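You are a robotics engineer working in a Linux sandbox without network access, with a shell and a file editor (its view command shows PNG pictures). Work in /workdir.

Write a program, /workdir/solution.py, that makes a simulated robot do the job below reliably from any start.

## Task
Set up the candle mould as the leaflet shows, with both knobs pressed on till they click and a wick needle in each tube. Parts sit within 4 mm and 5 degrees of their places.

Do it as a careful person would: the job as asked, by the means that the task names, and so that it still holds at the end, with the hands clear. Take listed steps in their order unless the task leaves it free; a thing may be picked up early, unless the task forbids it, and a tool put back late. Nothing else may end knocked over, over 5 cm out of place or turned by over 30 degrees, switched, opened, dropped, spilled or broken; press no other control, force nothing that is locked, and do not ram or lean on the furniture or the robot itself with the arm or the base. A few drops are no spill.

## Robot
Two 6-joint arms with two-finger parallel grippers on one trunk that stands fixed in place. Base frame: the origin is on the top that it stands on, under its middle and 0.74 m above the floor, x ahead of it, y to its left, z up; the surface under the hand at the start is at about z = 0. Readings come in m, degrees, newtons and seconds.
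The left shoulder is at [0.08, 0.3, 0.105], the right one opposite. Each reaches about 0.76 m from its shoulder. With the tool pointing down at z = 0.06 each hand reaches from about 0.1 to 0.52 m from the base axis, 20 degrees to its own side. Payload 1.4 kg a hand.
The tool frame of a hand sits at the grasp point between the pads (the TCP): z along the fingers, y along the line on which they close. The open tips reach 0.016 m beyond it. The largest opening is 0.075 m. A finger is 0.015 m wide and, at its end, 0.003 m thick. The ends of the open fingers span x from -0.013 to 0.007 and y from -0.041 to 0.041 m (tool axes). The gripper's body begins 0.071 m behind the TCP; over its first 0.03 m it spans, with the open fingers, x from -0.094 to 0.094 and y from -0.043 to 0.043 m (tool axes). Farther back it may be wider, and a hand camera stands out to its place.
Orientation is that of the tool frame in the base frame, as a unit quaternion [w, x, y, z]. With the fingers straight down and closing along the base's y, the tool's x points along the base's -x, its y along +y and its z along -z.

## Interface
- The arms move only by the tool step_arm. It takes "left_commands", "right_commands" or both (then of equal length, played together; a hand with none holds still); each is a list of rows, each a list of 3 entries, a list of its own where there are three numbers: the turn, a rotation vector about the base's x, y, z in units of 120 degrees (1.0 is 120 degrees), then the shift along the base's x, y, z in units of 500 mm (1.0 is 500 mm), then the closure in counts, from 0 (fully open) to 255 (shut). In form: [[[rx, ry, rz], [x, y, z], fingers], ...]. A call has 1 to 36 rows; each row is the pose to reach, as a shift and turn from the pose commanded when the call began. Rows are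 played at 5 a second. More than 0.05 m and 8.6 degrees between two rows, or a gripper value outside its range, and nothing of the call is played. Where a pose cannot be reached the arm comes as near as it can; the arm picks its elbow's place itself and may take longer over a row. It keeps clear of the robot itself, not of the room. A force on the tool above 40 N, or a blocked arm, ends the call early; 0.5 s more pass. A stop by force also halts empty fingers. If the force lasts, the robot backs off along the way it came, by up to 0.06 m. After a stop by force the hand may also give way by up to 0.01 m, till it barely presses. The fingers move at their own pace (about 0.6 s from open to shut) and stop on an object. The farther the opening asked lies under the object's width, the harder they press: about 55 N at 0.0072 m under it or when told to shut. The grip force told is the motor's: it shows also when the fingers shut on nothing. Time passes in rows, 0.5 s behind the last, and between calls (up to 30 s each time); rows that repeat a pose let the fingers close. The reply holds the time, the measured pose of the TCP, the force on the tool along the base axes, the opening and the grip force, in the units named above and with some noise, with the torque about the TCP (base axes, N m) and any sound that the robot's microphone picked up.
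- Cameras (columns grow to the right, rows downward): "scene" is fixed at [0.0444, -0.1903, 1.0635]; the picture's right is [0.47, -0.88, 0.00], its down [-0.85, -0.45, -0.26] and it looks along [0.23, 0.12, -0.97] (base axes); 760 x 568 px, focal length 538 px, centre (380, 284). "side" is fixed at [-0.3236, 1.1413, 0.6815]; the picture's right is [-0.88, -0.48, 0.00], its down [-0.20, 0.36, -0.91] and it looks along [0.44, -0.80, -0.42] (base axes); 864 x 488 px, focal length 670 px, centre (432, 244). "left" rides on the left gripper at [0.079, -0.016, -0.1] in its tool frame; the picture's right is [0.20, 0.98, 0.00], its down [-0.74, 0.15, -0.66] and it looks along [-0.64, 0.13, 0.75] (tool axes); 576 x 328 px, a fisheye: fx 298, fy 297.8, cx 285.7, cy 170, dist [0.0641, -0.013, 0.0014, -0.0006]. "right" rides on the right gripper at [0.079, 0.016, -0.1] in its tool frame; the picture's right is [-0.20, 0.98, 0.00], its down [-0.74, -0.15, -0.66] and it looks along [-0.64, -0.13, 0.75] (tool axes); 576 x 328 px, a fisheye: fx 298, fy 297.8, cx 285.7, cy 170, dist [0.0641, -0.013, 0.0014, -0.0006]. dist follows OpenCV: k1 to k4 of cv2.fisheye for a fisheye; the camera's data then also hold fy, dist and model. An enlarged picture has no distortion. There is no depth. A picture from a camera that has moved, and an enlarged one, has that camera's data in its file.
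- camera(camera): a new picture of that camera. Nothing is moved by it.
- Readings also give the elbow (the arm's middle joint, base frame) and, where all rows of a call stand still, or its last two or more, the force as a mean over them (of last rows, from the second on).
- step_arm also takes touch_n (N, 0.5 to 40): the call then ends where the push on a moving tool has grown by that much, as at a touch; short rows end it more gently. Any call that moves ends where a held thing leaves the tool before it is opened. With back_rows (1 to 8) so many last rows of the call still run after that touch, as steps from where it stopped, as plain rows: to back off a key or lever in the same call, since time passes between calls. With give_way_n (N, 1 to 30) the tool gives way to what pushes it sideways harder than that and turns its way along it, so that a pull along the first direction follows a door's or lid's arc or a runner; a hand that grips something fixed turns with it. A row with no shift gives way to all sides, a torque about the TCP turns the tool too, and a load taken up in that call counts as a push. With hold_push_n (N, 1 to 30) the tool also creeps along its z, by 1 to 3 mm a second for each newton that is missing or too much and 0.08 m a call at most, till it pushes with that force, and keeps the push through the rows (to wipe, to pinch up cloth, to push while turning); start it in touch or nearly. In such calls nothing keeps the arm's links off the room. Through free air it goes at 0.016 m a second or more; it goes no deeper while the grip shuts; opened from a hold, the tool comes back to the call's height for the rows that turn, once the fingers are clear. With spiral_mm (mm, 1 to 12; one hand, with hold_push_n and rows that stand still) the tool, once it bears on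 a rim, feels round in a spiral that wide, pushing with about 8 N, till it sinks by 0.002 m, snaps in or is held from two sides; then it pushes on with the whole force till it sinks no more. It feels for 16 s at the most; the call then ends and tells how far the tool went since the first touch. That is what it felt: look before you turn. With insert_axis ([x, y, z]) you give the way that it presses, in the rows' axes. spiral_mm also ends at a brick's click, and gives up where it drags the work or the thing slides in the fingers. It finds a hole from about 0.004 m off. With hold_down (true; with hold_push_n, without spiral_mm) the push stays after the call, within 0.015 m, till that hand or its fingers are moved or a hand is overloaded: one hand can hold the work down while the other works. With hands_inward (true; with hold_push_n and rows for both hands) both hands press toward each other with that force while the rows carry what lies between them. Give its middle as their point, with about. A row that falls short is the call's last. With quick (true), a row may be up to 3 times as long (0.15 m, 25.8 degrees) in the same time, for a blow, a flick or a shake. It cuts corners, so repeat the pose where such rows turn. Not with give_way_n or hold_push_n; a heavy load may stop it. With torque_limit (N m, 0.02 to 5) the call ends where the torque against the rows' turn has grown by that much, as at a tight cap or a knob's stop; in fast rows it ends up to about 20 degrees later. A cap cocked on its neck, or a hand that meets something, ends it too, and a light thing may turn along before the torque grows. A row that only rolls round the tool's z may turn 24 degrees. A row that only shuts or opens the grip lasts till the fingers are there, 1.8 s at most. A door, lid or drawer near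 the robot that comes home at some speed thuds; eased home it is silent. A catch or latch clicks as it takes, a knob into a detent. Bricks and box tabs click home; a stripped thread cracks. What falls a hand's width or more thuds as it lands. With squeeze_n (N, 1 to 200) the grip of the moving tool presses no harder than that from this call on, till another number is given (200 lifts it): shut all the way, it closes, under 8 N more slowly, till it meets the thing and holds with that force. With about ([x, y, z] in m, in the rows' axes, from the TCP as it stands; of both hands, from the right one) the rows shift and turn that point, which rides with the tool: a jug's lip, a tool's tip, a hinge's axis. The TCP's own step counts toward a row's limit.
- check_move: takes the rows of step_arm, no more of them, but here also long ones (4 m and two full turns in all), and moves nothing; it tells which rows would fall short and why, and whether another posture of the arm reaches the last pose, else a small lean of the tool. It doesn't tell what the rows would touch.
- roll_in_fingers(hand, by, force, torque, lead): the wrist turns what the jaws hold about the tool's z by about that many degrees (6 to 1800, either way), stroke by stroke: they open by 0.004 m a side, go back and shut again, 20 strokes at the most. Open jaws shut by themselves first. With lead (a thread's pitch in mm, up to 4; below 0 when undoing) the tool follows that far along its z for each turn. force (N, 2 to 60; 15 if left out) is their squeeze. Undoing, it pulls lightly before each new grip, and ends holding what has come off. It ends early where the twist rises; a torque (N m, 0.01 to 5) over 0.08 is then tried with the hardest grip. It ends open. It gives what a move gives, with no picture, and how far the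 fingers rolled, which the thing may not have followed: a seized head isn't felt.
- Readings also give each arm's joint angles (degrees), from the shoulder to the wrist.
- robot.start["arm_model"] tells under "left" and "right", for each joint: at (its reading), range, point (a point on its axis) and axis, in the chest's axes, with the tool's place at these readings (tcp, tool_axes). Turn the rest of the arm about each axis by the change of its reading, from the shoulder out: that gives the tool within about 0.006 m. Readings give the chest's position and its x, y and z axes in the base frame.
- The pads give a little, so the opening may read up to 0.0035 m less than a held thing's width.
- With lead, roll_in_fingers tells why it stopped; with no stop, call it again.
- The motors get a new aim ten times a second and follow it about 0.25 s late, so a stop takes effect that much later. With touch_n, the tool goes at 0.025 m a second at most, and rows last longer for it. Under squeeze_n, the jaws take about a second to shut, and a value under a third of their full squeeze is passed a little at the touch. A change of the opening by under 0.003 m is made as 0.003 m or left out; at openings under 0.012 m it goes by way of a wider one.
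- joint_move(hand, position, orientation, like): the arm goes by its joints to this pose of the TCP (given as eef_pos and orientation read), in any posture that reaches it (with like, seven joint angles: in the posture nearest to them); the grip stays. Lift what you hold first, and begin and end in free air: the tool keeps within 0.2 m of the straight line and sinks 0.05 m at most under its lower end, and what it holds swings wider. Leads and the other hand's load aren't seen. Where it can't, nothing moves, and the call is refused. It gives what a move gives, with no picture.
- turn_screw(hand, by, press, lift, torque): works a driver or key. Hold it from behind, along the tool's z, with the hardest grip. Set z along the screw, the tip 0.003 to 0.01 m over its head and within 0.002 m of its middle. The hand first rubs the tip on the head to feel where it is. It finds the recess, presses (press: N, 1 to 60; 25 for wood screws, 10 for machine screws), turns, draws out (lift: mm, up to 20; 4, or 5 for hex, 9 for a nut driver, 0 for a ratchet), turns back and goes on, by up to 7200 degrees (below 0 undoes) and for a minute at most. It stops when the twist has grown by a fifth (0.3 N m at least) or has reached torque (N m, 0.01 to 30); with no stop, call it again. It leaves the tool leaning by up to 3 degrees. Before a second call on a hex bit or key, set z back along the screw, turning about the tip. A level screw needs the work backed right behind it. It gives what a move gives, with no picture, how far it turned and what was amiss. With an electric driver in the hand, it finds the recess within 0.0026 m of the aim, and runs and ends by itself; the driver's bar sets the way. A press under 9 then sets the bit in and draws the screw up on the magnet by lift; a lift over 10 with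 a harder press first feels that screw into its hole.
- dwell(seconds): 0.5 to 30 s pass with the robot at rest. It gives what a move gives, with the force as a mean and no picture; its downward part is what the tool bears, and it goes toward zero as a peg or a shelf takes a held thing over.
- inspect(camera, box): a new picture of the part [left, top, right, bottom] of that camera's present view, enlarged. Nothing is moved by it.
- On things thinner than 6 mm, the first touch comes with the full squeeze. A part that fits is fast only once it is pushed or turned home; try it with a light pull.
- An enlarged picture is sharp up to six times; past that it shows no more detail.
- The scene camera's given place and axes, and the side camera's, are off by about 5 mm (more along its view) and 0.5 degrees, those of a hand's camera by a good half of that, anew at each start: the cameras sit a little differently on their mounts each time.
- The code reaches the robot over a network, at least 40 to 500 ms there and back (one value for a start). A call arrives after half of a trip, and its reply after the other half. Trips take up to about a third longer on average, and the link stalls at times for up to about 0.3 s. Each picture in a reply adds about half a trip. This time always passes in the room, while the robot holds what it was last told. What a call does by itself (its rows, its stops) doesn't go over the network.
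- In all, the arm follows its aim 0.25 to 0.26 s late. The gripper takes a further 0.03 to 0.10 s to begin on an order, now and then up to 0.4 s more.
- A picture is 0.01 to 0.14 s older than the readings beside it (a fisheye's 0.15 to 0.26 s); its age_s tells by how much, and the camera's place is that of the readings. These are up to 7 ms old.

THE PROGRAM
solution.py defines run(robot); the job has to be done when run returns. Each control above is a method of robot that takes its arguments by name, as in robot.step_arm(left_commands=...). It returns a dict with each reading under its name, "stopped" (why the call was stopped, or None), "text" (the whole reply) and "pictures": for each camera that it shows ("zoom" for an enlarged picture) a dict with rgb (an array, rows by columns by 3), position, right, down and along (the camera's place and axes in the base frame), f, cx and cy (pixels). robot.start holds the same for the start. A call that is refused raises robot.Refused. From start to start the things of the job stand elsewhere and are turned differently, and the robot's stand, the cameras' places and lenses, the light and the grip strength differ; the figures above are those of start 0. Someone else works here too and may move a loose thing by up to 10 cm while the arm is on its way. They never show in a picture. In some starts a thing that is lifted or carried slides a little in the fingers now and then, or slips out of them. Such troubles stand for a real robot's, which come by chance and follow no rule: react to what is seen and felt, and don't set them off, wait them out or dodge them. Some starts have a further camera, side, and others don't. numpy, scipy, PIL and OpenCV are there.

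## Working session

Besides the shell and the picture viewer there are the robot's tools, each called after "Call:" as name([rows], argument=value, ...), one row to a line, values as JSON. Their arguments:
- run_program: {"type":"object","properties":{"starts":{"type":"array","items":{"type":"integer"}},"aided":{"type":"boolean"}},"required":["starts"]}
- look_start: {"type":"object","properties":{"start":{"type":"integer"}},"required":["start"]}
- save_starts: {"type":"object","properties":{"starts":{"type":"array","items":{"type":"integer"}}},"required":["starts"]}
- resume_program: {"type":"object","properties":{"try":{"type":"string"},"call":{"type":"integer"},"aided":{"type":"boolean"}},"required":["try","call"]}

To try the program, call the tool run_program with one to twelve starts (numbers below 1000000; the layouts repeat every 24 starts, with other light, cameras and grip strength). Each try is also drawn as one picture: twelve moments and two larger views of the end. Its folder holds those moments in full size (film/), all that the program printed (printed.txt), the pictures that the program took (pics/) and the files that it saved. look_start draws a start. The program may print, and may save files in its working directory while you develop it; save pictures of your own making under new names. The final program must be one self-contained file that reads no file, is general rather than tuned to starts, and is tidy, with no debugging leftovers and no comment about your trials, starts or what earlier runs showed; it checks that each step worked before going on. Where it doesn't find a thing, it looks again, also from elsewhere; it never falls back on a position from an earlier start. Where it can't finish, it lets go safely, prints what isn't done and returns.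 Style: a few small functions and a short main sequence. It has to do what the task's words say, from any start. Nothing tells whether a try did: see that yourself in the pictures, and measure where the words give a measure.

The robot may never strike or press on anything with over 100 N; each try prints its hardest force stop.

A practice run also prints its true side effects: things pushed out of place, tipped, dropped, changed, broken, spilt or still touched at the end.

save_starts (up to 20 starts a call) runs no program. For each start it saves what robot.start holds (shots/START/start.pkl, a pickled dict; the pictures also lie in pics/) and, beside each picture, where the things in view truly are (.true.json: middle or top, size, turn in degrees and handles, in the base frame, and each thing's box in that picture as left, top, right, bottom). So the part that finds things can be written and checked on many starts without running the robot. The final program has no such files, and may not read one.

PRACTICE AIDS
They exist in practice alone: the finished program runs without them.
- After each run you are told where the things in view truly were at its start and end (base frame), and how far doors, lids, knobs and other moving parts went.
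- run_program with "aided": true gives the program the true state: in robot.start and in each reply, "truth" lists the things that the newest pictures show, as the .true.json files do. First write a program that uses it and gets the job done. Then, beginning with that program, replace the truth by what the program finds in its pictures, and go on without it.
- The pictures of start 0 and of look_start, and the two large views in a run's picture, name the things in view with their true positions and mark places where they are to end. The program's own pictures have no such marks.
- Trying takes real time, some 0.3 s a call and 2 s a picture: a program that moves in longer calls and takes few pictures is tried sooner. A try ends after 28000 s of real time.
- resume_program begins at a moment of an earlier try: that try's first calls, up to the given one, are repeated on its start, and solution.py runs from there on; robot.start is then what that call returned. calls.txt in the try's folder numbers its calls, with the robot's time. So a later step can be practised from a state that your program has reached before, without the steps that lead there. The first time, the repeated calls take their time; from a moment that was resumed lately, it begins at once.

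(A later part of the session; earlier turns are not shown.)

```bash
cd /workdir && cat src/a_geometry.py src/b_vision.py
```

```text
"""Sets up the candle mould: rack plate, two knobs, four tubes, four wick needles.

Lengths are in mm and poses are 4 x 4 matrices in the base frame. Each thing is a list of boxes and
cones; these shapes are fitted to the edges in the pictures and are the obstacles for the planner.
"""
import cv2
import numpy as np
from scipy.linalg import block_diag
from scipy.spatial.transform import Rotation

X, Y, Z = np.eye(3)


# ---------------------------------------------------------------- poses

def pose(place=(0, 0, 0), axes=np.eye(3)):
    place, axes = np.asarray(place, float), np.asarray(axes, float)
    result = np.zeros(np.broadcast_shapes(place.shape[:-1], axes.shape[:-2]) + (4, 4))
    result[..., :3, :3], result[..., :3, 3], result[..., 3, 3] = axes, place, 1
    return result


def shift(x=0, y=0, z=0):
    return pose(np.stack(np.broadcast_arrays(x, y, z), -1))


def turn(axis, degrees):
    angle = np.radians(degrees)
    i, j = (axis + 1) % 3, (axis + 2) % 3
    result = np.tile(np.eye(4), np.shape(angle) + (1, 1))
    result[..., i, i] = result[..., j, j] = np.cos(angle)
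    result[..., j, i], result[..., i, j] = np.sin(angle), -np.sin(angle)
    return result


def inverse(frame):
    axes = np.swapaxes(frame[..., :3, :3], -1, -2)
    return pose(-(axes @ frame[..., :3, 3:])[..., 0], axes)


def apply(frame, points):
    return np.asarray(points, float) @ np.swapaxes(frame[..., :3, :3], -1, -2) + (
        frame[..., :3, 3] if np.ndim(points) == 1 else frame[..., None, :3, 3])


def length(vectors):
    return np.linalg.norm(vectors, axis=-1)


def unit(vectors):
    return vectors / (length(vectors)[..., None] + 1e-12)


def twisted(frame, twist, pivot):
    """The frame, turned about the pivot by twist[3:] (radians) and shifted by twist[:3]."""
    spin = Rotation.from_rotvec(twist[..., 3:]).as_matrix()
    return pose(pivot + twist[..., :3] - spin @ pivot, spin) @ frame


def twist_between(start, end):
    spin = Rotation.from_matrix((end @ inverse(start))[..., :3, :3]).as_rotvec()
    return np.concatenate([(end - start)[..., :3, 3], spin], -1)


def along(direction, place):
    """A pose whose z is the direction, with its y level."""
    z = unit(np.asarray(direction, float))
    y = unit(np.cross(Z, z)) if abs(z[2]) < 0.99999 else Y
    return pose(place, np.c_[np.cross(y, z), y, z])


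# ---------------------------------------------------------------- shapes

TABLE, WOOD, PALE, GREEN, BLACK, HOLE, BORE, RED, BLUE, WHITE, CORK, STEEL, UNKNOWN = range(13)
# each colour against the table's, in log units: brightness, red over green, green over blue, and their spreads
TONES = np.array([[0, 0, 0, 0.2, 0.022, 0.025], [0.08, 0.19, 0.2, 0.27, 0.04, 0.06],
                  [0.47, 0.06, 0.15, 0.2, 0.05, 0.055], [-0.36, -0.15, -0.06, 0.2, 0.03, 0.03],
                  [-0.6, -0.06, -0.09, 0.17, 0.025, 0.03], [-1.2, -0.09, -0.08, 0.3, 0.07, 0.07],
                  [-0.56, -0.01, -0.04, 0.3, 0.07, 0.07], [-0.22, 0.62, -0.04, 0.25, 0.2, 0.05],
                  [-0.14, -0.29, -0.49, 0.22, 0.07, 0.08], [0.7, -0.07, -0.06, 0.28, 0.045, 0.055],
                  [0.2, 0.15, 0.18, 0.28, 0.07, 0.07], [0.1, -0.07, -0.07, 0.4, 0.03, 0.035],
                  [-0.5, -0.1, -0.15, 0.3, 0.05, 0.05]], np.float32)
TONE_MIX = np.array([[1 / 3, 1, 0], [1 / 3, -1, 1], [1 / 3, 0, -1]], np.float32)

# a finger in the tool's axes, as (z, least x, most x, thickness)
FINGER = [(-72, -96, 10, 29), (-58, -92, 9, 29), (-40, -50, 8, 16.5), (-16, -30, 6.7, 8.6), (16, -5.6, 5.4, 2.9)]


def loft(sections, colour, round_=False):
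    """Solids that join the given level sections: (z, middle x, middle y, half width in x, half width in y)."""
    return [np.r_[low, high, round_, colour] for low, high in zip(sections, sections[1:]) if high[0] > low[0]]


def box(x, y, z0, z1, half_x, half_y, colour):
    return loft([(z, x, y, half_x, half_y) for z in (z0, z1)], colour)


def lathe(profile, colour, x=0, y=0):
    """Cones round an upright axis, through the given (height, radius) pairs."""
    return loft([(z, x, y, radius, radius) for z, radius in profile], colour, True)


def discs(places, z, radius, colour):
    return [row for x, y in places for row in lathe([(z - 0.2, radius), (z + 0.2, radius)], colour, x, y)]


def tube_shape(radius):
    return (lathe([(0, 3), (28.5, radius), (118, radius)], STEEL)
            + discs([(0, 0)], 118, radius - 2.5, HOLE))


def needle_shape(radius, colour):
    return (lathe([(0, 1), (5, 2), (75.5, 2)], WHITE)
            + lathe([(75.5, radius - 6.7), (78.2, radius - 4.2), (85, radius - 4.2)], CORK)
            + lathe([(85, radius), (89, radius), (89, 7.4), (105, 7.4), (108, 6)], colour))


def holder_shape(x, y):
    return box(x, y, 0, 8, 58, 72, GREEN) + box(x, y, 8, 50, 58, 58, GREEN)


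def finger_shape(gap, colour, sections=FINGER):
    return [row for side in (-1, 1) for row in loft(
        [(z, (back + front) / 2, side * (gap + thick) / 2, (front - back) / 2, thick / 2)
         for z, back, front, thick in sections], colour)]


PEG_Y, THICK_Y, SLIM_Y = 108, 24, 69
POST_TOP, PEG_TOP, PLATE_TOP, TUBE_FOOT = 74, 99, 86, 8
THICK_NESTS, SLIM_NESTS = [(43, 228), (43, 292)], [(-21, 228), (-21, 292)]
NEEDLE_NESTS = [(x, y) for x in (18, 82) for y in (-292, -228)]
SHAPES = {
    'base': box(0, 0, 0, 8, 40, 145, WOOD) + box(0, 0, 8, 20, 30, 125, WOOD)
    + discs([(0, y) for y in (-SLIM_Y, -THICK_Y, THICK_Y, SLIM_Y)], 20, 7, HOLE)
    + [row for y in (-PEG_Y, PEG_Y) for row in box(0, y, 20, POST_TOP, 21.5, 10.5, WOOD)
       + lathe([(POST_TOP, 4), (PEG_TOP - 3, 4), (PEG_TOP, 2.7)], PALE, 0, y)],
    'tube holder': holder_shape(11, 260) + discs(THICK_NESTS, 50, 17, HOLE) + discs(SLIM_NESTS, 50, 13.5, HOLE),
    'needle holder': holder_shape(50, -260) + discs(NEEDLE_NESTS, 50, 3.3, HOLE),
    'plate rest': box(-102, -47, 0, 11.5, 32, 6, GREEN) + box(-102, 47, 0, 11.5, 32, 6, GREEN)
    + box(-102, 0, 0, 3, 8, 41, GREEN),
    'leaflet': loft([(0, -95, 0, 1.5, 210), (265, 54, 0, 1.5, 210)], WHITE)
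    + loft([(0, 2, 0, 94, 170), (240, 45, 0, 1, 170)], UNKNOWN),
    'plate': box(0, 0, 0, 12, 24, 125, PALE) + discs([(0, -PEG_Y), (0, PEG_Y)], 12, 4.4, BORE)
    + discs([(0, -THICK_Y), (0, THICK_Y)], 12, 16.1, BORE) + discs([(0, -SLIM_Y), (0, SLIM_Y)], 12, 12.6, BORE),
    'knob': lathe([(0, 8.7), (15.5, 8.7), (15.5, 12.9), (25.5, 12.9), (30, 8.5)], BLACK),
    'thick tube': tube_shape(15.5),
    'slim tube': tube_shape(12),
    'red needle': needle_shape(16.5, RED),
    'blue needle': needle_shape(13, BLUE),
}
FIXTURES = ['base', 'tube holder', 'needle holder', 'plate rest']
SHAPES['fixtures'] = [row for name in FIXTURES for row in SHAPES[name]]
CORNERS = np.array([[-1, -1], [1, -1], [1, 1], [-1, 1]])


class Thing:
    """A shape at a pose."""

    def __init__(self, name, frame, shape=None):
        self.name, self.frame = name, frame
        self.shape = np.array(SHAPES[name] if shape is None else shape, float)
        self.low, self.high = self.shape[:, :5], self.shape[:, 5:10]
        self.round, self.colour = self.shape[:, 10] > 0, self.shape[:, 11].astype(int)
        self.slope = (self.high - self.low) / (self.high - self.low)[:, :1]
        ends = np.vstack([self.low, self.high])
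        self.least = np.r_[(ends[:, 1:3] - ends[:, 3:]).min(0), ends[:, 0].min()]
        self.most = np.r_[(ends[:, 1:3] + ends[:, 3:]).max(0), ends[:, 0].max()]
        self.spacing = np.clip(length(self.most - self.least) / 80, 1.2, 4)

    def at(self, frame):
        return Thing(self.name, frame, self.shape)

    @property
    def middle(self):
        return apply(self.frame, (self.least + self.most) / 2)

    @property
    def axis(self):
        return self.frame[:3, 2]

    def distance(self, points, beyond=1e3):
        """Signed distance of the points from the surface; only a lower bound where it is over beyond."""
        local = apply(inverse(self.frame), points)
        result = np.maximum(self.least - local, local - self.most).max(-1)
        near, solid = result < beyond, self.high[:, 0] - self.low[:, 0] > 0.5
        low, high, slope, round_ = self.low[solid], self.high[solid], self.slope[solid], self.round[solid]
        x, y, z = local[near].T[..., None]
        rise = np.clip(z, low[:, 0], high[:, 0]) - low[:, 0]
        mid_x, mid_y, half_x, half_y = (low[:, k] + slope[:, k] * rise for k in range(1, 5))
        dx, dy = abs(x - mid_x), abs(y - mid_y)
        gaps = ((np.where(round_, np.hypot(dx, dy), dx) - half_x) / np.hypot(1, abs(slope[:, 1]) + abs(slope[:, 3])),
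                np.where(round_, -1e3, dy - half_y), np.maximum(low[:, 0] - z, z - high[:, 0]))
        outside = np.sqrt(sum(np.maximum(gap, 0) ** 2 for gap in gaps))
        result[near] = (outside + np.minimum(np.maximum(np.maximum(*gaps[:2]), gaps[2]), 0)).min(-1)
        return result

    def hit(self, eye, rays):
        """For each ray: the distance to the thing, the colour there and the upward part of the normal."""
        start, way = apply(inverse(self.frame), eye), rays @ self.frame[:3, :3] + 1e-9
        level = self.low + self.slope * (start[2] - self.low[:, :1])
        offset, ones = start[:2] - level[:, 1:3], np.ones((len(level), 1))
        normals = np.array([sign * ones * Z for sign in (-1, 1)] + [
            sign * np.eye(3)[k] - (sign * self.slope[:, 1 + k] + self.slope[:, 3 + k])[:, None] * Z
            for k in (0, 1) for sign in (-1, 1)])
        room = np.array([start[2] - self.low[:, 0], self.high[:, 0] - start[2]]
                        + [level[:, 3 + k] - sign * offset[:, k] for k in (0, 1) for sign in (-1, 1)])
        rate = way @ normals.transpose(0, 2, 1)
        cuts = room[:, None] / rate
        growth, radius = way[:, 2:] * self.slope[:, 3], level[:, 3]
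        qa = (way[:, :2] ** 2).sum(1)[:, None] - growth ** 2 + 1e-12
        qb = way[:, :2] @ offset.T - radius * growth
        root = qb * qb - qa * ((offset ** 2).sum(1) - radius ** 2)
        enter, leave = ((-qb + sign * np.sqrt(np.maximum(root, 0))) / qa for sign in (-1, 1))
        enter = np.where(~self.round | ((qa < 0) & (growth < 0)), -1e9, np.where(root < 0, 1e9, enter))
        leave = np.where(~self.round | ((qa < 0) & (growth > 0)), 1e9, leave)
        entries = np.r_[np.where(rate < 0, cuts, -1e9), enter[None]]
        near, face = entries.max(0), entries.argmax(0)
        near[(near > np.minimum(np.where(rate > 0, cuts, 1e9).min(0), leave)) | (near < 0)] = 1e6
        rows, first = np.arange(len(rays)), near.argmin(1)
        near, face = near[rows, first], face[rows, first]
        outward = np.c_[unit(offset[first] + way[:, :2] * near[:, None]), -self.slope[first, 3]]
        normal = unit(np.where(face[:, None] == 6, outward, normals[face % 6, first]))
        return near, self.colour[first], normal @ self.frame[2, :3]

    def outline(self, eye, spacing):
        """Points on the thing's edges and silhouettes as seen from the eye, and their tangents."""
        eye, lines, rings = apply(inverse(self.frame), eye), [], set()
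        for low, high, slope, round_ in zip(self.low, self.high, self.slope, self.round):
            sides = CORNERS
            if round_:
                rings |= {tuple(high), tuple(low if high[0] - low[0] > 0.5 else high)}
                away = eye[:2] - low[1:3]
                ratio = (low[3] + slope[3] * (eye[2] - low[0])) / (length(away) + 1e-9)
                if abs(ratio) >= 1 or high[0] - low[0] < 2:
                    continue
                angle = np.arctan2(away[1], away[0]) + np.array([-1, 1]) * np.arccos(ratio)
                sides = np.c_[np.cos(angle), np.sin(angle)]
            foot, top = (np.c_[end[1:3] + sides * end[3:], np.full(len(sides), end[0])] for end in (low, high))
            lines += zip(foot, top)
            if not round_:
                lines += [*zip(foot, np.roll(foot, 1, 0)), *zip(top, np.roll(top, 1, 0))]
        points, tangents = [], []
        for start, end in lines:
            count = max(int(length(end - start) / spacing), 1)
            points.append(start + np.outer((np.arange(count) + 0.5) / count, end - start))
            tangents.append(np.tile(unit(end - start), (count, 1)))
        for z, x, y, radius, _ in sorted(rings):
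            angle = np.linspace(0, 2 * np.pi, int(8 * radius / spacing) + 6, endpoint=False)
            points.append(np.c_[x + radius * np.cos(angle), y + radius * np.sin(angle), z + 0 * angle])
            tangents.append(np.c_[-np.sin(angle), np.cos(angle), 0 * angle])
        return apply(self.frame, np.vstack(points)), np.vstack(tangents) @ self.frame[:3, :3].T

    def balls(self):
        """Middles and radii of balls that roughly fill the shape, in its own axes."""
        balls = []
        for low, high in zip(self.low, self.high):
            if high[0] - low[0] > 0.5:
                radius = min(low[3] + high[3], low[4] + high[4], max(high[0] - low[0], 6)) / 2
                count = int(np.ceil((high[0] - low[0]) / max(1.5 * radius, 5)))
                for z, x, y, half_x, half_y in low + np.outer((np.arange(count) + 0.5) / count, high - low):
                    size = min(half_x, half_y, radius * 1.3)
                    across = [np.linspace(size - half, half - size, int(np.ceil((half - size) / max(size, 3))) + 1)
                              for half in (half_x, half_y)]
                    spots = np.array([(dx, dy) for dx in across[0] for dy in across[1]])
                    if high[3] == high[4]:
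                        spots *= np.minimum((half_x - size) / (length(spots) + 1e-9), 1)[:, None]
                    balls += [(x + dx, y + dy, z, size) for dx, dy in spots]
        return np.array(balls)


def cast(things, eye, rays):
    """Distance, colour, shade and index of the first thing on each ray; the table's index is -1."""
    near = np.where(rays[:, 2] < -1e-5, -eye[2] / np.minimum(rays[:, 2], -1e-5), 1e5)
    colour, upward, which = np.full(len(rays), TABLE), np.ones(len(rays)), np.full(len(rays), -1)
    for index, thing in enumerate(things):
        rows = np.flatnonzero(length(np.cross(rays, thing.middle - eye)) < length(thing.most - thing.least) / 2)
        if len(rows):
            distance, own, normal = thing.hit(eye, rays[rows])
            first = distance < np.minimum(near[rows], 1e5)
            rows = rows[first]
            near[rows], colour[rows], upward[rows], which[rows] = distance[first], own[first], normal[first], index
    return near, colour, 0.27 * (upward - 1), which


# ---------------------------------------------------------------- fitting shapes to pictures

class View:
    """An undistorted picture and the pose of its camera."""

    def __init__(self, picture):
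        self.rgb, self.f = picture['rgb'], picture['f']
        self.centre = np.array([picture['cx'], picture['cy']]) - 0.5
        self.size = np.array(self.rgb.shape[1::-1])
        axes = np.array([picture[name] for name in ('right', 'down', 'along')]).T
        self.frame = pose(1000 * np.asarray(picture['position']), Rotation.from_matrix(axes).as_matrix())
        self.tone = np.log(self.rgb.astype(np.float32) + 25)
        self.cache = {}

    @property
    def eye(self):
        return self.frame[:3, 3]

    def project(self, points):
        local = apply(inverse(self.frame), points)
        return self.centre + self.f * local[..., :2] / np.maximum(local[..., 2:], 1)

    def rays(self, pixels):
        return unit(np.c_[(pixels - self.centre) / self.f, np.ones(len(pixels))]) @ self.frame[:3, :3].T

    def shows(self, pixels, border=4):
        return ((pixels > border) & (pixels < self.size - 1 - border)).all(-1)

    def slopes(self, blur):
        """The picture's gradients along its columns and rows, as the height of the step that they stand for."""
        if blur not in self.cache:
            soft = cv2.GaussianBlur(self.tone, (0, 0), blur)
            self.cache[blur] = [cv2.Sobel(soft, -1, *order, scale=np.hypot(blur, 1) * 2.5 / 8)
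                                for order in ((1, 0), (0, 1))]
        return self.cache[blur]


def sample(image, pixels):
    return cv2.remap(image, pixels.astype(np.float32), None, cv2.INTER_LINEAR)


class Edges:
    """The edges of some things that a view should show, each with the change of colour across it."""

    def __init__(self, view, things, others, spacing):
        outlines = [thing.outline(view.eye, spacing) for thing in things]
        points, tangents = (np.vstack(part) for part in zip(*outlines))
        pixels = view.project(points)
        inside = view.shows(pixels) & ((points - view.eye) @ view.frame[:3, 2] > 25)
        points, tangents, pixels = points[inside], tangents[inside], pixels[inside]
        normals = unit(view.project(points + 0.1 * tangents) - pixels) @ [[0, 1], [-1, 0]]
        depth = length(points - view.eye)
        step = normals * np.maximum(1.2, 0.45 * view.f / depth)[:, None]
        rays = view.rays(np.vstack([pixels - step, pixels + step]))
        near, colour, shade, which = (part.reshape(2, -1) for part in cast(things + others, view.eye, rays))
        contrast = np.diff(TONES[colour, :3] @ np.linalg.inv(TONE_MIX) + shade[..., None], axis=0)[0]
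        shiny = (colour == STEEL).any(0) & (colour != HOLE).all(0)
        clear = np.where(shiny, (colour[0] != colour[1]) | (abs(near[0] - near[1]) > 15), length(contrast) > 0.15)
        own = (which >= 0) & (which < len(things))
        keep = clear & (near.min(0) > depth - np.where(own.all(0), 5, 7)) & own.any(0) & (colour != UNKNOWN).all(0)
        self.view, self.points, self.normals = view, points[keep], normals[keep].astype(np.float32)
        self.contrast, self.shiny = unit(contrast[keep]).astype(np.float32), shiny[keep]
        self.weight = np.where(shiny, 1, np.clip(length(contrast) / 0.6, 0.3, 1))[keep]

    def strength(self, pixels, blur):
        """How well the picture shows each edge at these pixels (trials by edges)."""
        across = sum(sample(slope, pixels) * self.normals[:, axis, None]
                     for axis, slope in enumerate(self.view.slopes(blur)))
        return np.where(self.shiny, length(across), (across * self.contrast).sum(-1))

    def motion(self, twists, pivot):
        """How each of the twists moves the edges in the picture."""
        moves = twists[:, None, :3] + np.cross(twists[:, None, 3:], self.points - pivot)
        return (self.view.project(self.points + moves * 0.01) - self.view.project(self.points)) / 0.01


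def rough_search(edges, freedom, pivot, trials):
    """The mix of the freedom's twists that lays the edges best on the picture, by annealed sampling."""
    random = np.random.default_rng(0)
    pixels, motion = edges.view.project(edges.points), edges.motion(freedom, pivot)
    sway = np.sqrt((motion ** 2).sum(-1).mean(-1))
    tries = random.normal(size=(trials, len(freedom))) * 1.2
    tries[0] = 0
    for blur in [size for size in (8, 5, 3, 2) if size < length(sway) / 2] + [1.2, 1.2]:
        moved = pixels + np.tensordot(tries, motion, 1)
        strength = edges.strength(moved, blur)
        score = strength / (abs(strength) + 0.25) @ edges.weight / edges.weight.sum() - 0.004 * (tries ** 2).sum(1)
        best = tries[np.argsort(-score)[:24]]
        spread = np.minimum(blur / (sway + 1e-9), 1) * random.choice([0.25, 0.6], (600, 1))
        tries = np.vstack([best, best[np.arange(600) ** 2 * 24 // 600 ** 2] + random.normal(size=spread.shape) * spread])
    return best[0]


def nearest_edges(edges, pixels, reach):
    """For each edge, the offset along its normal of the best step in the picture, and that step's height."""
    offsets = np.arange(-reach - 1, reach + 1.1, 0.5)
    strength = edges.strength(pixels + offsets[:, None, None] * edges.normals, 0.9)
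    before, middle, after = strength[:-2], strength[1:-1], strength[2:]
    peaks = np.where((middle > before) & (middle >= after), np.maximum(middle, 0), 0)
    nearness = np.exp(-0.5 * (offsets[1:-1, None] / reach) ** 2)
    best = (peaks / (peaks + 0.3) * nearness).argmax(0), np.arange(len(pixels))
    bend = np.minimum(before[best] - 2 * middle[best] + after[best], -1e-6)
    return offsets[1:-1][best[0]] + np.clip(0.25 * (before[best] - after[best]) / bend, -0.3, 0.3), peaks[best]


class Fit:
    """Moves some things together, by a mix of the freedom's twists, till their edges lie on the view's.

    motion is the move found, quality the share of edges that the picture bears out, seen the length of edge
    in view, and information the inverse covariance of the mix as the picture alone gives it.
    """

    def __init__(self, view, things, others, freedom, pivot, spacing=3, trials=2000):
        self.mix, self.information = np.zeros(len(freedom)), np.zeros((len(freedom),) * 2)
        self.motion, self.quality, self.seen = np.eye(4), 0, 0
        for stage, reaches in enumerate(([], [5, 3], [3, 2, 2, 1.5])):
            placed = [thing.at(self.motion @ thing.frame) for thing in things]
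            self.edges = edges = Edges(view, placed, others, spacing * (1.6 if stage == 0 else 1))
            if len(edges.points) < 8:
                return
            if stage == 0 and trials:
                self.mix = rough_search(edges, freedom, pivot, trials)
            start, pixels = self.mix, view.project(edges.points)
            motion = edges.motion(freedom, apply(self.motion, pivot))
            jacobian = (motion * edges.normals).sum(-1).T
            for reach in reaches:
                offset, height = nearest_edges(edges, pixels + np.tensordot(self.mix - start, motion, 1), reach)
                weight = edges.weight * height / (height + 0.15) / (1 + (2.5 * offset / reach) ** 2) ** 2
                self.information = jacobian.T * weight @ jacobian
                self.mix = self.mix + np.linalg.solve(self.information + np.eye(len(freedom)),
                                                      jacobian.T * weight @ offset - self.mix)
            self.motion = twisted(np.eye(4), self.mix @ freedom, pivot)
        self.found = (abs(offset) < 1.3) & (height > 0.1)
        self.quality, self.seen = np.average(self.found, weights=edges.weight), edges.weight.sum() * spacing


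def freedom(place, degrees, axes=np.eye(3)):
    """Twists as large as the expected errors of a pose: shifts along the axes and turns about them."""
    sizes = np.r_[np.broadcast_to(place, 3), np.radians(np.broadcast_to(degrees, 3))]
    return (np.kron(np.eye(2), axes.T) * sizes[:, None])[sizes > 0]


class Belief:
    """All that is known only roughly, as one Gaussian. Each unknown is scaled to a first spread of one."""

    def __init__(self):
        self.mean, self.spread = np.zeros(0), np.zeros((0, 0))

    def block(self, size):
        """Adds so many unknowns and tells where they stand."""
        self.mean, self.spread = np.r_[self.mean, np.zeros(size)], block_diag(self.spread, np.eye(size))
        return slice(len(self.mean) - size, len(self.mean))

    def forget(self, block, keep=0):
        scale = np.ones(len(self.mean))
        scale[block] = keep
        self.mean, self.spread = self.mean * scale, self.spread * np.outer(scale, scale) + np.diag(1 - scale ** 2)

    def observe(self, view, cameras, places, shape, others, needed=0.5, slack=freedom(0.15, 0.05), trials=2000):
        """Learns from the edges of a shape in a view, and tells whether they fit as well as needed.

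        cameras and places give the poses of the camera and of the shape for any values of the unknowns,
        and others gives the things round about.
        """
        prior = self.mean
        for count in (trials, 0):
            states = self.mean + 1e-3 * np.eye(len(prior) + 1, len(prior), -1)
            eyes, frames = np.broadcast_arrays(cameras(states), places(states), states[:, :1, None])[:2]
            view.frame, thing = eyes[0], Thing('sought', frames[0], shape)
            pivot = shift(*thing.middle)
            effect = 1e3 * twist_between(pivot, (eyes[0] @ inverse(eyes) @ frames @ inverse(frames[0]) @ pivot)[1:])
            room = np.linalg.cholesky(effect.T @ self.spread @ effect + slack.T @ slack).T
            fit = Fit(view, [thing], others(), room, thing.middle, thing.spacing, count)
            if fit.quality < needed * (0.7 if count else 1):
                self.mean, view.frame = prior, cameras(prior)
                return False
            effect, trust = effect @ np.linalg.inv(room), fit.information / 5
            gain = self.spread @ effect @ np.linalg.inv(trust + np.eye(6))
            self.mean = prior + gain @ ((trust + np.eye(6) / 5) @ fit.mix - trust @ ((prior - self.mean) @ effect))
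        spread = self.spread - gain @ trust @ effect.T @ self.spread
        self.spread, view.frame = (spread + spread.T) / 2, cameras(self.mean)
        return True
```

```bash
cd /workdir && cat src/c_kinematics.py src/d_search.py
```

```text
# ---------------------------------------------------------------- the arms' build

SIDES = {'left': -1, 'right': 1}
JOINT_RANGE = np.array([[-148, -88, 2, -88, 2, -118], [173, 118, 175, 88, 178, 118]])
JOINT_AXES, JOINT_ZERO = (2, 1, 1, 1, 2, 0), np.array([0, 0, 90, 0, 90, 0])
LINKS = np.array([[20, 0, 0], [0, 0, 264], [245, 0, 60], [74, 0, 0], [0, 0, 0], [166.3, 0, -44]])
CARRY, PARK = np.array([0, -5, 80, 72, 90, 0]), np.array([-88, -5, 85, 60, 90, 0])


def shoulder(side):
    return np.array([60, -300 * side, 105])


def joint_signs(side):
    return np.array([side, 1, 1, 1, -side, side])


def links(side, joints, foot=np.eye(4)):
    """The poses of the six links, each at its joint, and last the pose of the tool."""
    angles = (joints - JOINT_ZERO) * joint_signs(side)
    frame, frames = foot @ pose(shoulder(side)), []
    for k, axis in enumerate(JOINT_AXES):
        frames.append(frame @ turn(axis, angles[..., k]))
        frame = frames[-1] @ pose(LINKS[k])
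    return frames + [frame @ turn(1, 90)]


def joints_for(side, tool):
    """The joint angles that give the tool's pose, and how far they keep from a stretched or folded arm."""
    last = tool @ turn(1, -90)
    wrist = apply(last, -LINKS[5]) - shoulder(side)
    yaw = np.degrees(np.arctan2(wrist[..., 1], wrist[..., 0]))
    axes = turn(2, -yaw) @ last
    pitch = (np.arctan2(-axes[..., 2, 0], axes[..., 0, 0]) + 2) % (2 * np.pi) - 2
    sway, roll = np.arcsin(np.clip(axes[..., 1, 0], -1, 1)), np.arctan2(-axes[..., 1, 2], axes[..., 1, 1])
    out = length(wrist[..., :2]) - LINKS[0, 0] - LINKS[3, 0] * np.cos(pitch)
    up = wrist[..., 2] + LINKS[3, 0] * np.sin(pitch)
    upper, fore = length(LINKS[1:3])
    bend = np.arccos(np.clip((out ** 2 + up ** 2 - upper ** 2 - fore ** 2) / (2 * upper * fore), -1, 1))
    lean = np.arctan2(out, up) - np.arctan2(fore * np.sin(bend), upper + fore * np.cos(bend))
    elbow = bend - np.arctan2(LINKS[2, 0], LINKS[2, 2])
    joints = np.degrees(np.stack([np.radians(yaw), lean, elbow, pitch - lean - elbow, sway, roll], -1))
    joints = joints * joint_signs(side) + JOINT_ZERO
    return joints, np.minimum(length(wrist[..., :2]) / 4, np.degrees(bend)) - 20


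def joint_margin(joints):
    return (np.minimum(joints - JOINT_RANGE[0], JOINT_RANGE[1] - joints) - [0, 0, 0, 0, 12, 0]).min(-1)


def hand_shape(side):
    """The gripper behind the fingers, with its camera, in the tool's axes."""
    return (box(-32, 0, -96, -72, 52, 50, UNKNOWN) + box(-80, 0, -122, -96, 15, 17, UNKNOWN)
            + lathe([(-166, 31), (-96, 31)], UNKNOWN, -44, 0))


def hand_balls(side, gap):
    camera = [(x, 16 * side * (x + 15) / 100, -126 + (x + 15) / 8, 7) for x in range(-5, 70, 12)]
    body = [(x, y, -84, 15) for x in (-68, -42, -16, 8) for y in (-37, -12, 12, 37)]
    wrist = [(-44, 0, z, 32) for z in (-110, -135)] + [(-80, 0, -108, 19), (88, 16 * side, -113, 21)]
    return np.vstack([Thing('fingers', np.eye(4), finger_shape(gap, UNKNOWN)).balls(), camera, body, wrist])


LINK_BALLS = [(1, np.array([(0, 0, z, 46) for z in (130, 195, 264)])),
              (2, np.array([(x, 0, 60, 42) for x in (20, 75, 130, 185, 245)])),
              (3, np.array([(20, 0, 10, 42), (74, 0, 25, 38), (74, 0, -15, 34), (30, 0, 45, 30)]))]


def stand_things():
    """The robot's fixed parts: the camera pole and the feet of the arms."""
    pole = lathe([(0, 52), (100, 52)], UNKNOWN) + loft([(100, 0, 0, 28, 28), (640, -108, 0, 30, 30)], UNKNOWN)
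    feet = [row for y in (-300, 300) for row in box(60, y, 0, 6, 38, 102, UNKNOWN)
            + lathe([(6, 52), (135, 52)], UNKNOWN, 62, y)]
    return [Thing('pole', np.eye(4), pole), Thing('feet', np.eye(4), feet)]


def arm_things(side, frames, gap):
    """An arm as things that hide what is behind them and are in the way."""
    upright = turn(1, 90)
    return [Thing('arm', frames[1], box(0, 0, -35, 300, 42, 50, UNKNOWN)),
            Thing('arm', frames[2], box(125, 0, 0, 95, 155, 44, UNKNOWN)),
            Thing('arm', frames[3] @ upright, box(-12, 0, -35, 110, 55, 42, UNKNOWN)),
            Thing('arm', frames[6], hand_shape(side) + finger_shape(gap, UNKNOWN)
                  + box(45, 12 * side, -135, -95, 62, 20, UNKNOWN))]


def clearance(things, frames, balls, beyond=30, table=0):
    """For each frame, the least distance of its balls from the things and from a table of that height."""
    points = apply(frames, balls[:, :3])
    least = (points[..., 2] - balls[:, 3]).min(-1) - table
    for thing in things:
        least = np.minimum(least, (thing.distance(points, beyond + balls[:, 3].max()) - balls[:, 3]).min(-1))
    return least


def arm_clearance(frames, things, balls, beyond=30, table=0):
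    """For each posture, the least distance of the arm and the tool's balls from the things and the upper arm."""
    own = apply(inverse(frames[1]) @ frames[6], balls[:, :3])
    least = (length(own - np.clip(own[..., 2:], 0, LINKS[1, 2]) * Z) - balls[:, 3] - 40).min(-1)
    for link, spots in LINK_BALLS + [(6, balls)]:
        least = np.minimum(least, clearance(things, frames[link], spots, beyond, table))
    return least


def steps_between(side, start, end, most=30):
    """Postures from one to the other, such that the tool goes at most so many mm and 7 degrees a step."""
    tool = links(side, np.linspace(start, end, 13))[6]
    spin = Rotation.from_matrix(tool[1:, :3, :3] @ tool[:-1, :3, :3].transpose(0, 2, 1)).magnitude()
    pace = max(length(np.diff(tool[:, :3, 3], axis=0)).max() / most, np.degrees(spin.max()) / 7)
    return np.linspace(start, end, int(12 * pace) + 2)[1:]


def route(arm, start, goal, things, balls, room=25):
    """Postures that lead from start to goal and keep clear of the things, or None."""
    random, side = np.random.default_rng(0), arm.side
    ends = arm_clearance(arm.links(np.array([start, goal])), things, balls)
    known = {}

    def free(one, other):
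        key = (*one, *other)
        if key not in known:
            path = steps_between(side, one, other, 20)
            tool = links(side, np.vstack([path, start, goal]))[6][:, :3, 3]
            needed = np.minimum(room, (ends - 2 + 0.15 * length(tool[:-2, None] - tool[-2:])).min(1))
            known[key] = (arm_clearance(arm.links(path), things, balls) >= needed).all()
        return known[key]

    def raised(joints):
        share = random.uniform(0, 1, (40, 1)) * [0, 1, 1, 1, 0, 0]
        tries = joints + share * (CARRY - joints) + random.normal(size=(40, 6)) * [8, 12, 14, 12, 6, 6]
        return [joints] + list(tries[(joint_margin(tries) > 3) & (tries[:, 2] > 40)])

    options = [[start, one, other, goal] for one in raised(start) for other in raised(goal)]
    for corners in sorted(options, key=lambda way: length(np.diff(way, axis=0) * [1, 1, 1, 0.6, 0.5, 0.3]).sum()):
        legs = [(one, other) for one, other in zip(corners, corners[1:]) if (one != other).any()]
        if all(free(*leg) for leg in legs[:1] + legs[:0:-1]):
            return np.vstack([start] + [steps_between(side, *leg) for leg in legs])
    return None


# ---------------------------------------------------------------- finding things in a picture

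LYING, UPRIGHT, UPENDED = turn(1, 90), np.eye(4), turn(1, 180)
# for each kind of thing: the colour that it is sought by, and the ways in which it can rest
LOOKS = {'fixtures': (WOOD, [UPRIGHT]), 'leaflet': (WHITE, [UPRIGHT]), 'plate': (PALE, [UPRIGHT]),
         'knob': (BLACK, [UPRIGHT, LYING, UPENDED]),
         'thick tube': (STEEL, [LYING, UPRIGHT, UPENDED]), 'slim tube': (STEEL, [LYING, UPRIGHT, UPENDED]),
         'red needle': (RED, [turn(1, 80)]), 'blue needle': (BLUE, [turn(1, 82)])}
PASSES_FOR = [(STEEL, WHITE, 1), (STEEL, BLACK, 0.5), (PALE, WOOD, 0.8), (PALE, CORK, 1), (WOOD, CORK, 1),
              (BORE, BLACK, 1), (BORE, HOLE, 1), (BORE, GREEN, 0.7), (HOLE, BLACK, 0.8)]
YAWS = {'leaflet': range(-42, 43, 6), 'plate': range(0, 180, 6)}
SKY = np.array([300, 0, 1e5])


def on_table(name, stance):
    """The thing in that stance on the bare table, with its middle over the origin."""
    thing = Thing(name, stance)
    return thing.at(shift(*-thing.middle[:2], -thing.outline(SKY, 3)[0][:, 2].min()) @ stance)


def rested(thing, pivot, eye, supports):
    """The thing, tilted about the pivot and moved along the line of sight till it lies lowest on the supports."""
    offsets = np.arange(-160, 161, 2)
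    grid = np.stack(np.meshgrid(offsets, offsets, [0], indexing='ij'), -1).reshape(-1, 3) + pivot * [1, 1, 0]
    sky = pivot * [1, 1, 0] + 2e4 * Z
    rays = unit(grid - sky)
    heights = (sky[2] + cast(supports, sky, rays)[0] * rays[:, 2]).reshape(len(offsets), -1)
    heights = cv2.erode(heights.astype(np.float32), np.ones((3, 3)))
    skin = thing.outline(sky, 5)[0] - pivot
    level = along(thing.frame[:3, 1] if thing.name == 'plate' else thing.axis, pivot)[:3, 1]
    tilts = np.arange(-24, 25, 1.5) if 'needle' not in thing.name else np.arange(-30, 70, 1.5)
    turns = [pitch * level + roll * np.cross(level, Z) for pitch in tilts
             for roll in (tilts if thing.name == 'plate' else [0])]
    spins = pose((0, 0, 0), Rotation.from_rotvec(turns, degrees=True).as_matrix())
    points, sight, lift = apply(spins, skin), (pivot - eye) / (pivot - eye)[2], np.zeros(len(spins))
    for _ in range(2):
        cells = np.clip((points[..., :2] + lift[:, None, None] * sight[:2] + 161) // 2, 0, 160).astype(int)
        lift = (heights[cells[..., 0], cells[..., 1]] - points[..., 2] - pivot[2]).max(1)
    best = np.argmin(lift + apply(spins, thing.middle - pivot)[:, 2])
    return thing.at(pose(pivot + lift[best] * sight) @ spins[best] @ pose(-pivot) @ thing.frame)


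def local_table(tones, bare, blur):
    """The table's own tone at each pixel, with its sheen and part of its shadows."""
    overall = np.median(tones[bare if bare.sum() > 200 else bare | True], 0)
    table, bare = overall + 0 * tones, bare & (tones[..., 0] < overall[0] + 0.4)
    for _ in range(3):
        weight = (bare * np.exp(-0.5 * (((tones - table) / (2 * TONES[TABLE, 3:])) ** 2).sum(-1)))[..., None]
        sums = cv2.GaussianBlur(np.concatenate([(tones - overall) * weight, weight], -1), (0, 0), blur)
        table = overall + sums[..., :3] / (sums[..., 3:] + 0.03)
    return (table - (table - overall) * [0.5, 0, 0]).astype(np.float32)


class Search:
    """Looks for things in a view, in which the known things are already accounted for."""

    def __init__(self, view, known):
        self.view, self.known = view, list(known)
        self.pixels = np.stack(np.meshgrid(*(np.arange(0.5, size - 1, 2) for size in view.size)), -1)
        self.coarse = self.pixels[::2, ::2] + 1
        rays = view.rays(self.coarse.reshape(-1, 2))
        near, colour, _, _ = cast(self.known, view.eye, rays)
        bare = ((colour == TABLE) & self.on_bench(view.eye + rays * near[:, None])).reshape(self.coarse.shape[:2])
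        tones = sample(cv2.GaussianBlur(view.tone, (0, 0), 0.9), self.pixels) @ TONE_MIX
        table = local_table(tones[::2, ::2], bare, 8 * view.f / np.median(near))
        tones -= cv2.resize(table, tones.shape[1::-1])
        odds = np.stack([(1 + (((tones - tone[:3]) / tone[3:]) ** 2).sum(-1) / 8) ** -5.5 / tone[3:].prod()
                         for tone in TONES[:UNKNOWN]], -1)
        self.likeness = odds / odds.max(-1, keepdims=True)
        for colour, other, share in PASSES_FOR:
            self.likeness[..., colour] = np.maximum(self.likeness[..., colour], share * self.likeness[..., other])
        self.open = np.ones(tones.shape[:2], np.float32)
        self.account(self.known)

    def on_bench(self, points):
        """Which points lie in front of the robot and, once the base is known, round about it."""
        middle = next((thing.middle for thing in self.known if thing.name == 'base'), None)
        return (points[:, 0] > -20) & (length(points) < 850 if middle is None else length(points - middle) < 590)

    def account(self, things):
        """Closes the pixels that these things explain or hide."""
        _, colour, _, which = cast(things, self.view.eye, self.view.rays(self.coarse.reshape(-1, 2)))
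        colour[np.isin(which, [k for k, thing in enumerate(things) if thing.name == 'leaflet'])] = UNKNOWN
        for kind in set(colour) - {TABLE}:
            mask = cv2.dilate((colour == kind).astype(np.float32).reshape(self.coarse.shape[:2]), np.ones((3, 3)))
            self.open *= 1 - cv2.resize(mask, self.open.shape[::-1]) * (kind == UNKNOWN or self.likeness[..., kind])

    def add(self, thing):
        self.known.append(thing)
        self.account([thing])

    def pattern(self, thing):
        """Points on the thing and just beside it, with their colours and their weights for or against it."""
        corners = self.view.project(thing.outline(self.view.eye, 20)[0])
        low, high = corners.min(0), corners.max(0)
        step = np.sqrt((high - low).prod()) / 18
        pixels = np.stack(np.meshgrid(*(np.arange(a - 2 * step, b + 2 * step, step) for a, b in zip(low, high))), -1)
        rays = self.view.rays(pixels.reshape(-1, 2))
        near, colour, _ = thing.hit(self.view.eye, rays)
        spread = cv2.erode(near.reshape(pixels.shape[:2]), np.ones((5, 5))).ravel()
        on, beside = (near < 1e5) & (colour != UNKNOWN), (near > 1e5) & (spread < 1e5)
        points = self.view.eye + rays * np.where(on, near, spread)[:, None]
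        weights = on / max(on.sum(), 1) - 0.7 * beside / max(beside.sum(), 1)
        return points[on | beside], np.where(on, colour, LOOKS[thing.name][0])[on | beside], weights[on | beside]

    def match(self, points, colours, only_open=True):
        """How well the picture at the points (..., points, 3) passes for these colours."""
        pixels = self.view.project(points)
        column, row = np.moveaxis(np.clip(pixels // 2, 0, self.view.size // 2 - 1).astype(int), -1, 0)
        values = self.likeness[row, column, colours] * self.view.shows(pixels, 0)
        return values * self.open[row, column] if only_open else values

    def seeds(self, model):
        """The middle of the model's coloured spot, and places on the table where the picture shows such a spot."""
        view, colour = self.view, LOOKS[model.name][0]
        spot = Thing(model.name, model.frame, model.shape[model.colour == colour])
        girth = np.median(spot.most - spot.least)
        width = girth * view.f / view.eye[2] / 2
        soft, wide = (cv2.blur(self.likeness[..., colour] * self.open, (int(size) | 1,) * 2)
                      for size in (width / 2, 4 * width))
        _, blobs, boxes, _ = cv2.connectedComponentsWithStats((soft > 0.2).astype(np.uint8))
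        small = length(boxes[:, 2:4]) < width * max(2.5 * length(spot.most - spot.least) / girth, 10)
        rays = view.rays(self.pixels[(soft - wide > 0.22) & small[blobs]])
        places = view.eye + rays * ((spot.middle[2] - view.eye[2]) / np.minimum(rays[:, 2], -1e-3))[:, None]
        return spot.middle, np.random.default_rng(0).permutation(places[self.on_bench(places)])[:900, :2]

    def guesses(self, name, stance, count):
        """The likeliest poses of such a thing in that stance on the table, each with its coloured spot."""
        random, model = np.random.default_rng(0), on_table(name, stance)
        spot, seeds = self.seeds(model)
        if not len(seeds):
            return []
        model, options = model.at(shift(*-spot[:2]) @ model.frame), []

        def scores(frames, like):
            points, colours, weights = self.pattern(model.at(like @ model.frame))
            return self.match(apply(frames @ inverse(like), points), colours) @ weights

        for yaw in [0] if model.round.all() and abs(stance[2, 2]) == 1 else YAWS.get(name, range(0, 360, 12)):
            marks = scores(shift(*seeds.T) @ turn(2, yaw), shift(*np.median(seeds, 0)) @ turn(2, yaw))
            options += [(marks[k], *seeds[k], yaw) for k in np.argsort(-marks)[:200]]
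        options, found = np.array(sorted(options, reverse=True))[:, 1:], []
        size = max(length((model.most - model.least)[:2]), 60)
        while len(options) and len(found) < count:
            place = options[0]
            options = options[(length(options[:, :2] - place[:2]) > min(size / 3, 30))
                              | (abs((options[:, 2] - place[2] + 180) % 360 - 180) > 40)]
            for spread in (1, 0.6, 0.3):
                tries = place + random.normal(size=(200, 3)) * [size / 20, size / 20, 5] * spread
                marks = scores(shift(*tries.T[:2]) @ turn(2, tries[:, 2]), shift(*place[:2]) @ turn(2, place[2]))
                place = tries[np.argsort(-marks)[:6]].mean(0)
            if marks.max() < 0.15:
                break
            found.append((model.at(shift(*place[:2]) @ turn(2, place[2]) @ model.frame), np.r_[place[:2], spot[2]]))
        return found

    def in_sight(self, thing):
        """The points of the thing's pattern that nothing hides, their colours, and their share of the whole."""
        points, colours, weights = self.pattern(thing)
        away = points - self.view.eye
        shown = (weights > 0) & self.view.shows(self.view.project(points))
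        shown &= cast(self.known, self.view.eye, unit(away))[0] > length(away) - 3
        return points[shown], colours[shown], weights[shown].sum()

    def check(self, thing, room, trials=600):
        """The thing fitted within the freedom room, and how surely the view shows it there (0 to 1)."""
        fit = Fit(self.view, [thing], self.known, room, thing.middle, 1.4 * thing.spacing, trials)
        thing = thing.at(fit.motion @ thing.frame)
        points, colours, share = self.in_sight(thing)
        if len(points) < 5:
            return thing, 0
        colouring = self.match(points, colours, False).mean()
        return thing, fit.quality * min(1, 0.2 + 1.3 * colouring) * min(1, 0.4 + 1.5 * share)

    def find(self, name, supports):
        """The best fit of one more such thing anywhere on the table, and how sure it is."""
        results = [(None, 0)]
        for rank, stance in enumerate(LOOKS[name][1]):
            for thing, spot in self.guesses(name, stance, 3 if rank or name in ('fixtures', 'leaflet') else 10):
                if name in ('fixtures', 'leaflet'):
                    thing = self.check(thing, freedom([12, 12, 0], [0, 0, 3]), 3000)[0]
                    results.append(self.check(thing, freedom([3, 3, 5 if name == 'fixtures' else 0], [0, 0, 0.7])))
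                    continue
                for room in (freedom([3, 3, 0], [0, 0, 6]), freedom([1.5, 1.5, 0.3], [1, 1, 2])):
                    spot = apply(inverse(thing.frame), spot)
                    if abs(thing.axis[2]) < 0.999 or name == 'plate':
                        thing = rested(thing, apply(thing.frame, spot), self.view.eye, supports)
                    thing, sure = self.check(thing, room)
                    spot = apply(thing.frame, spot)
                solids = [other for other in self.known if other.name in SHAPES]
                sunk = -clearance(solids, thing.frame, thing.balls(), table=-1e3)
                results.append((thing, sure - 0.05 * rank - np.clip(0.05 * (sunk - 5), 0, 0.5)))
        return max(results, key=lambda result: result[1])
```

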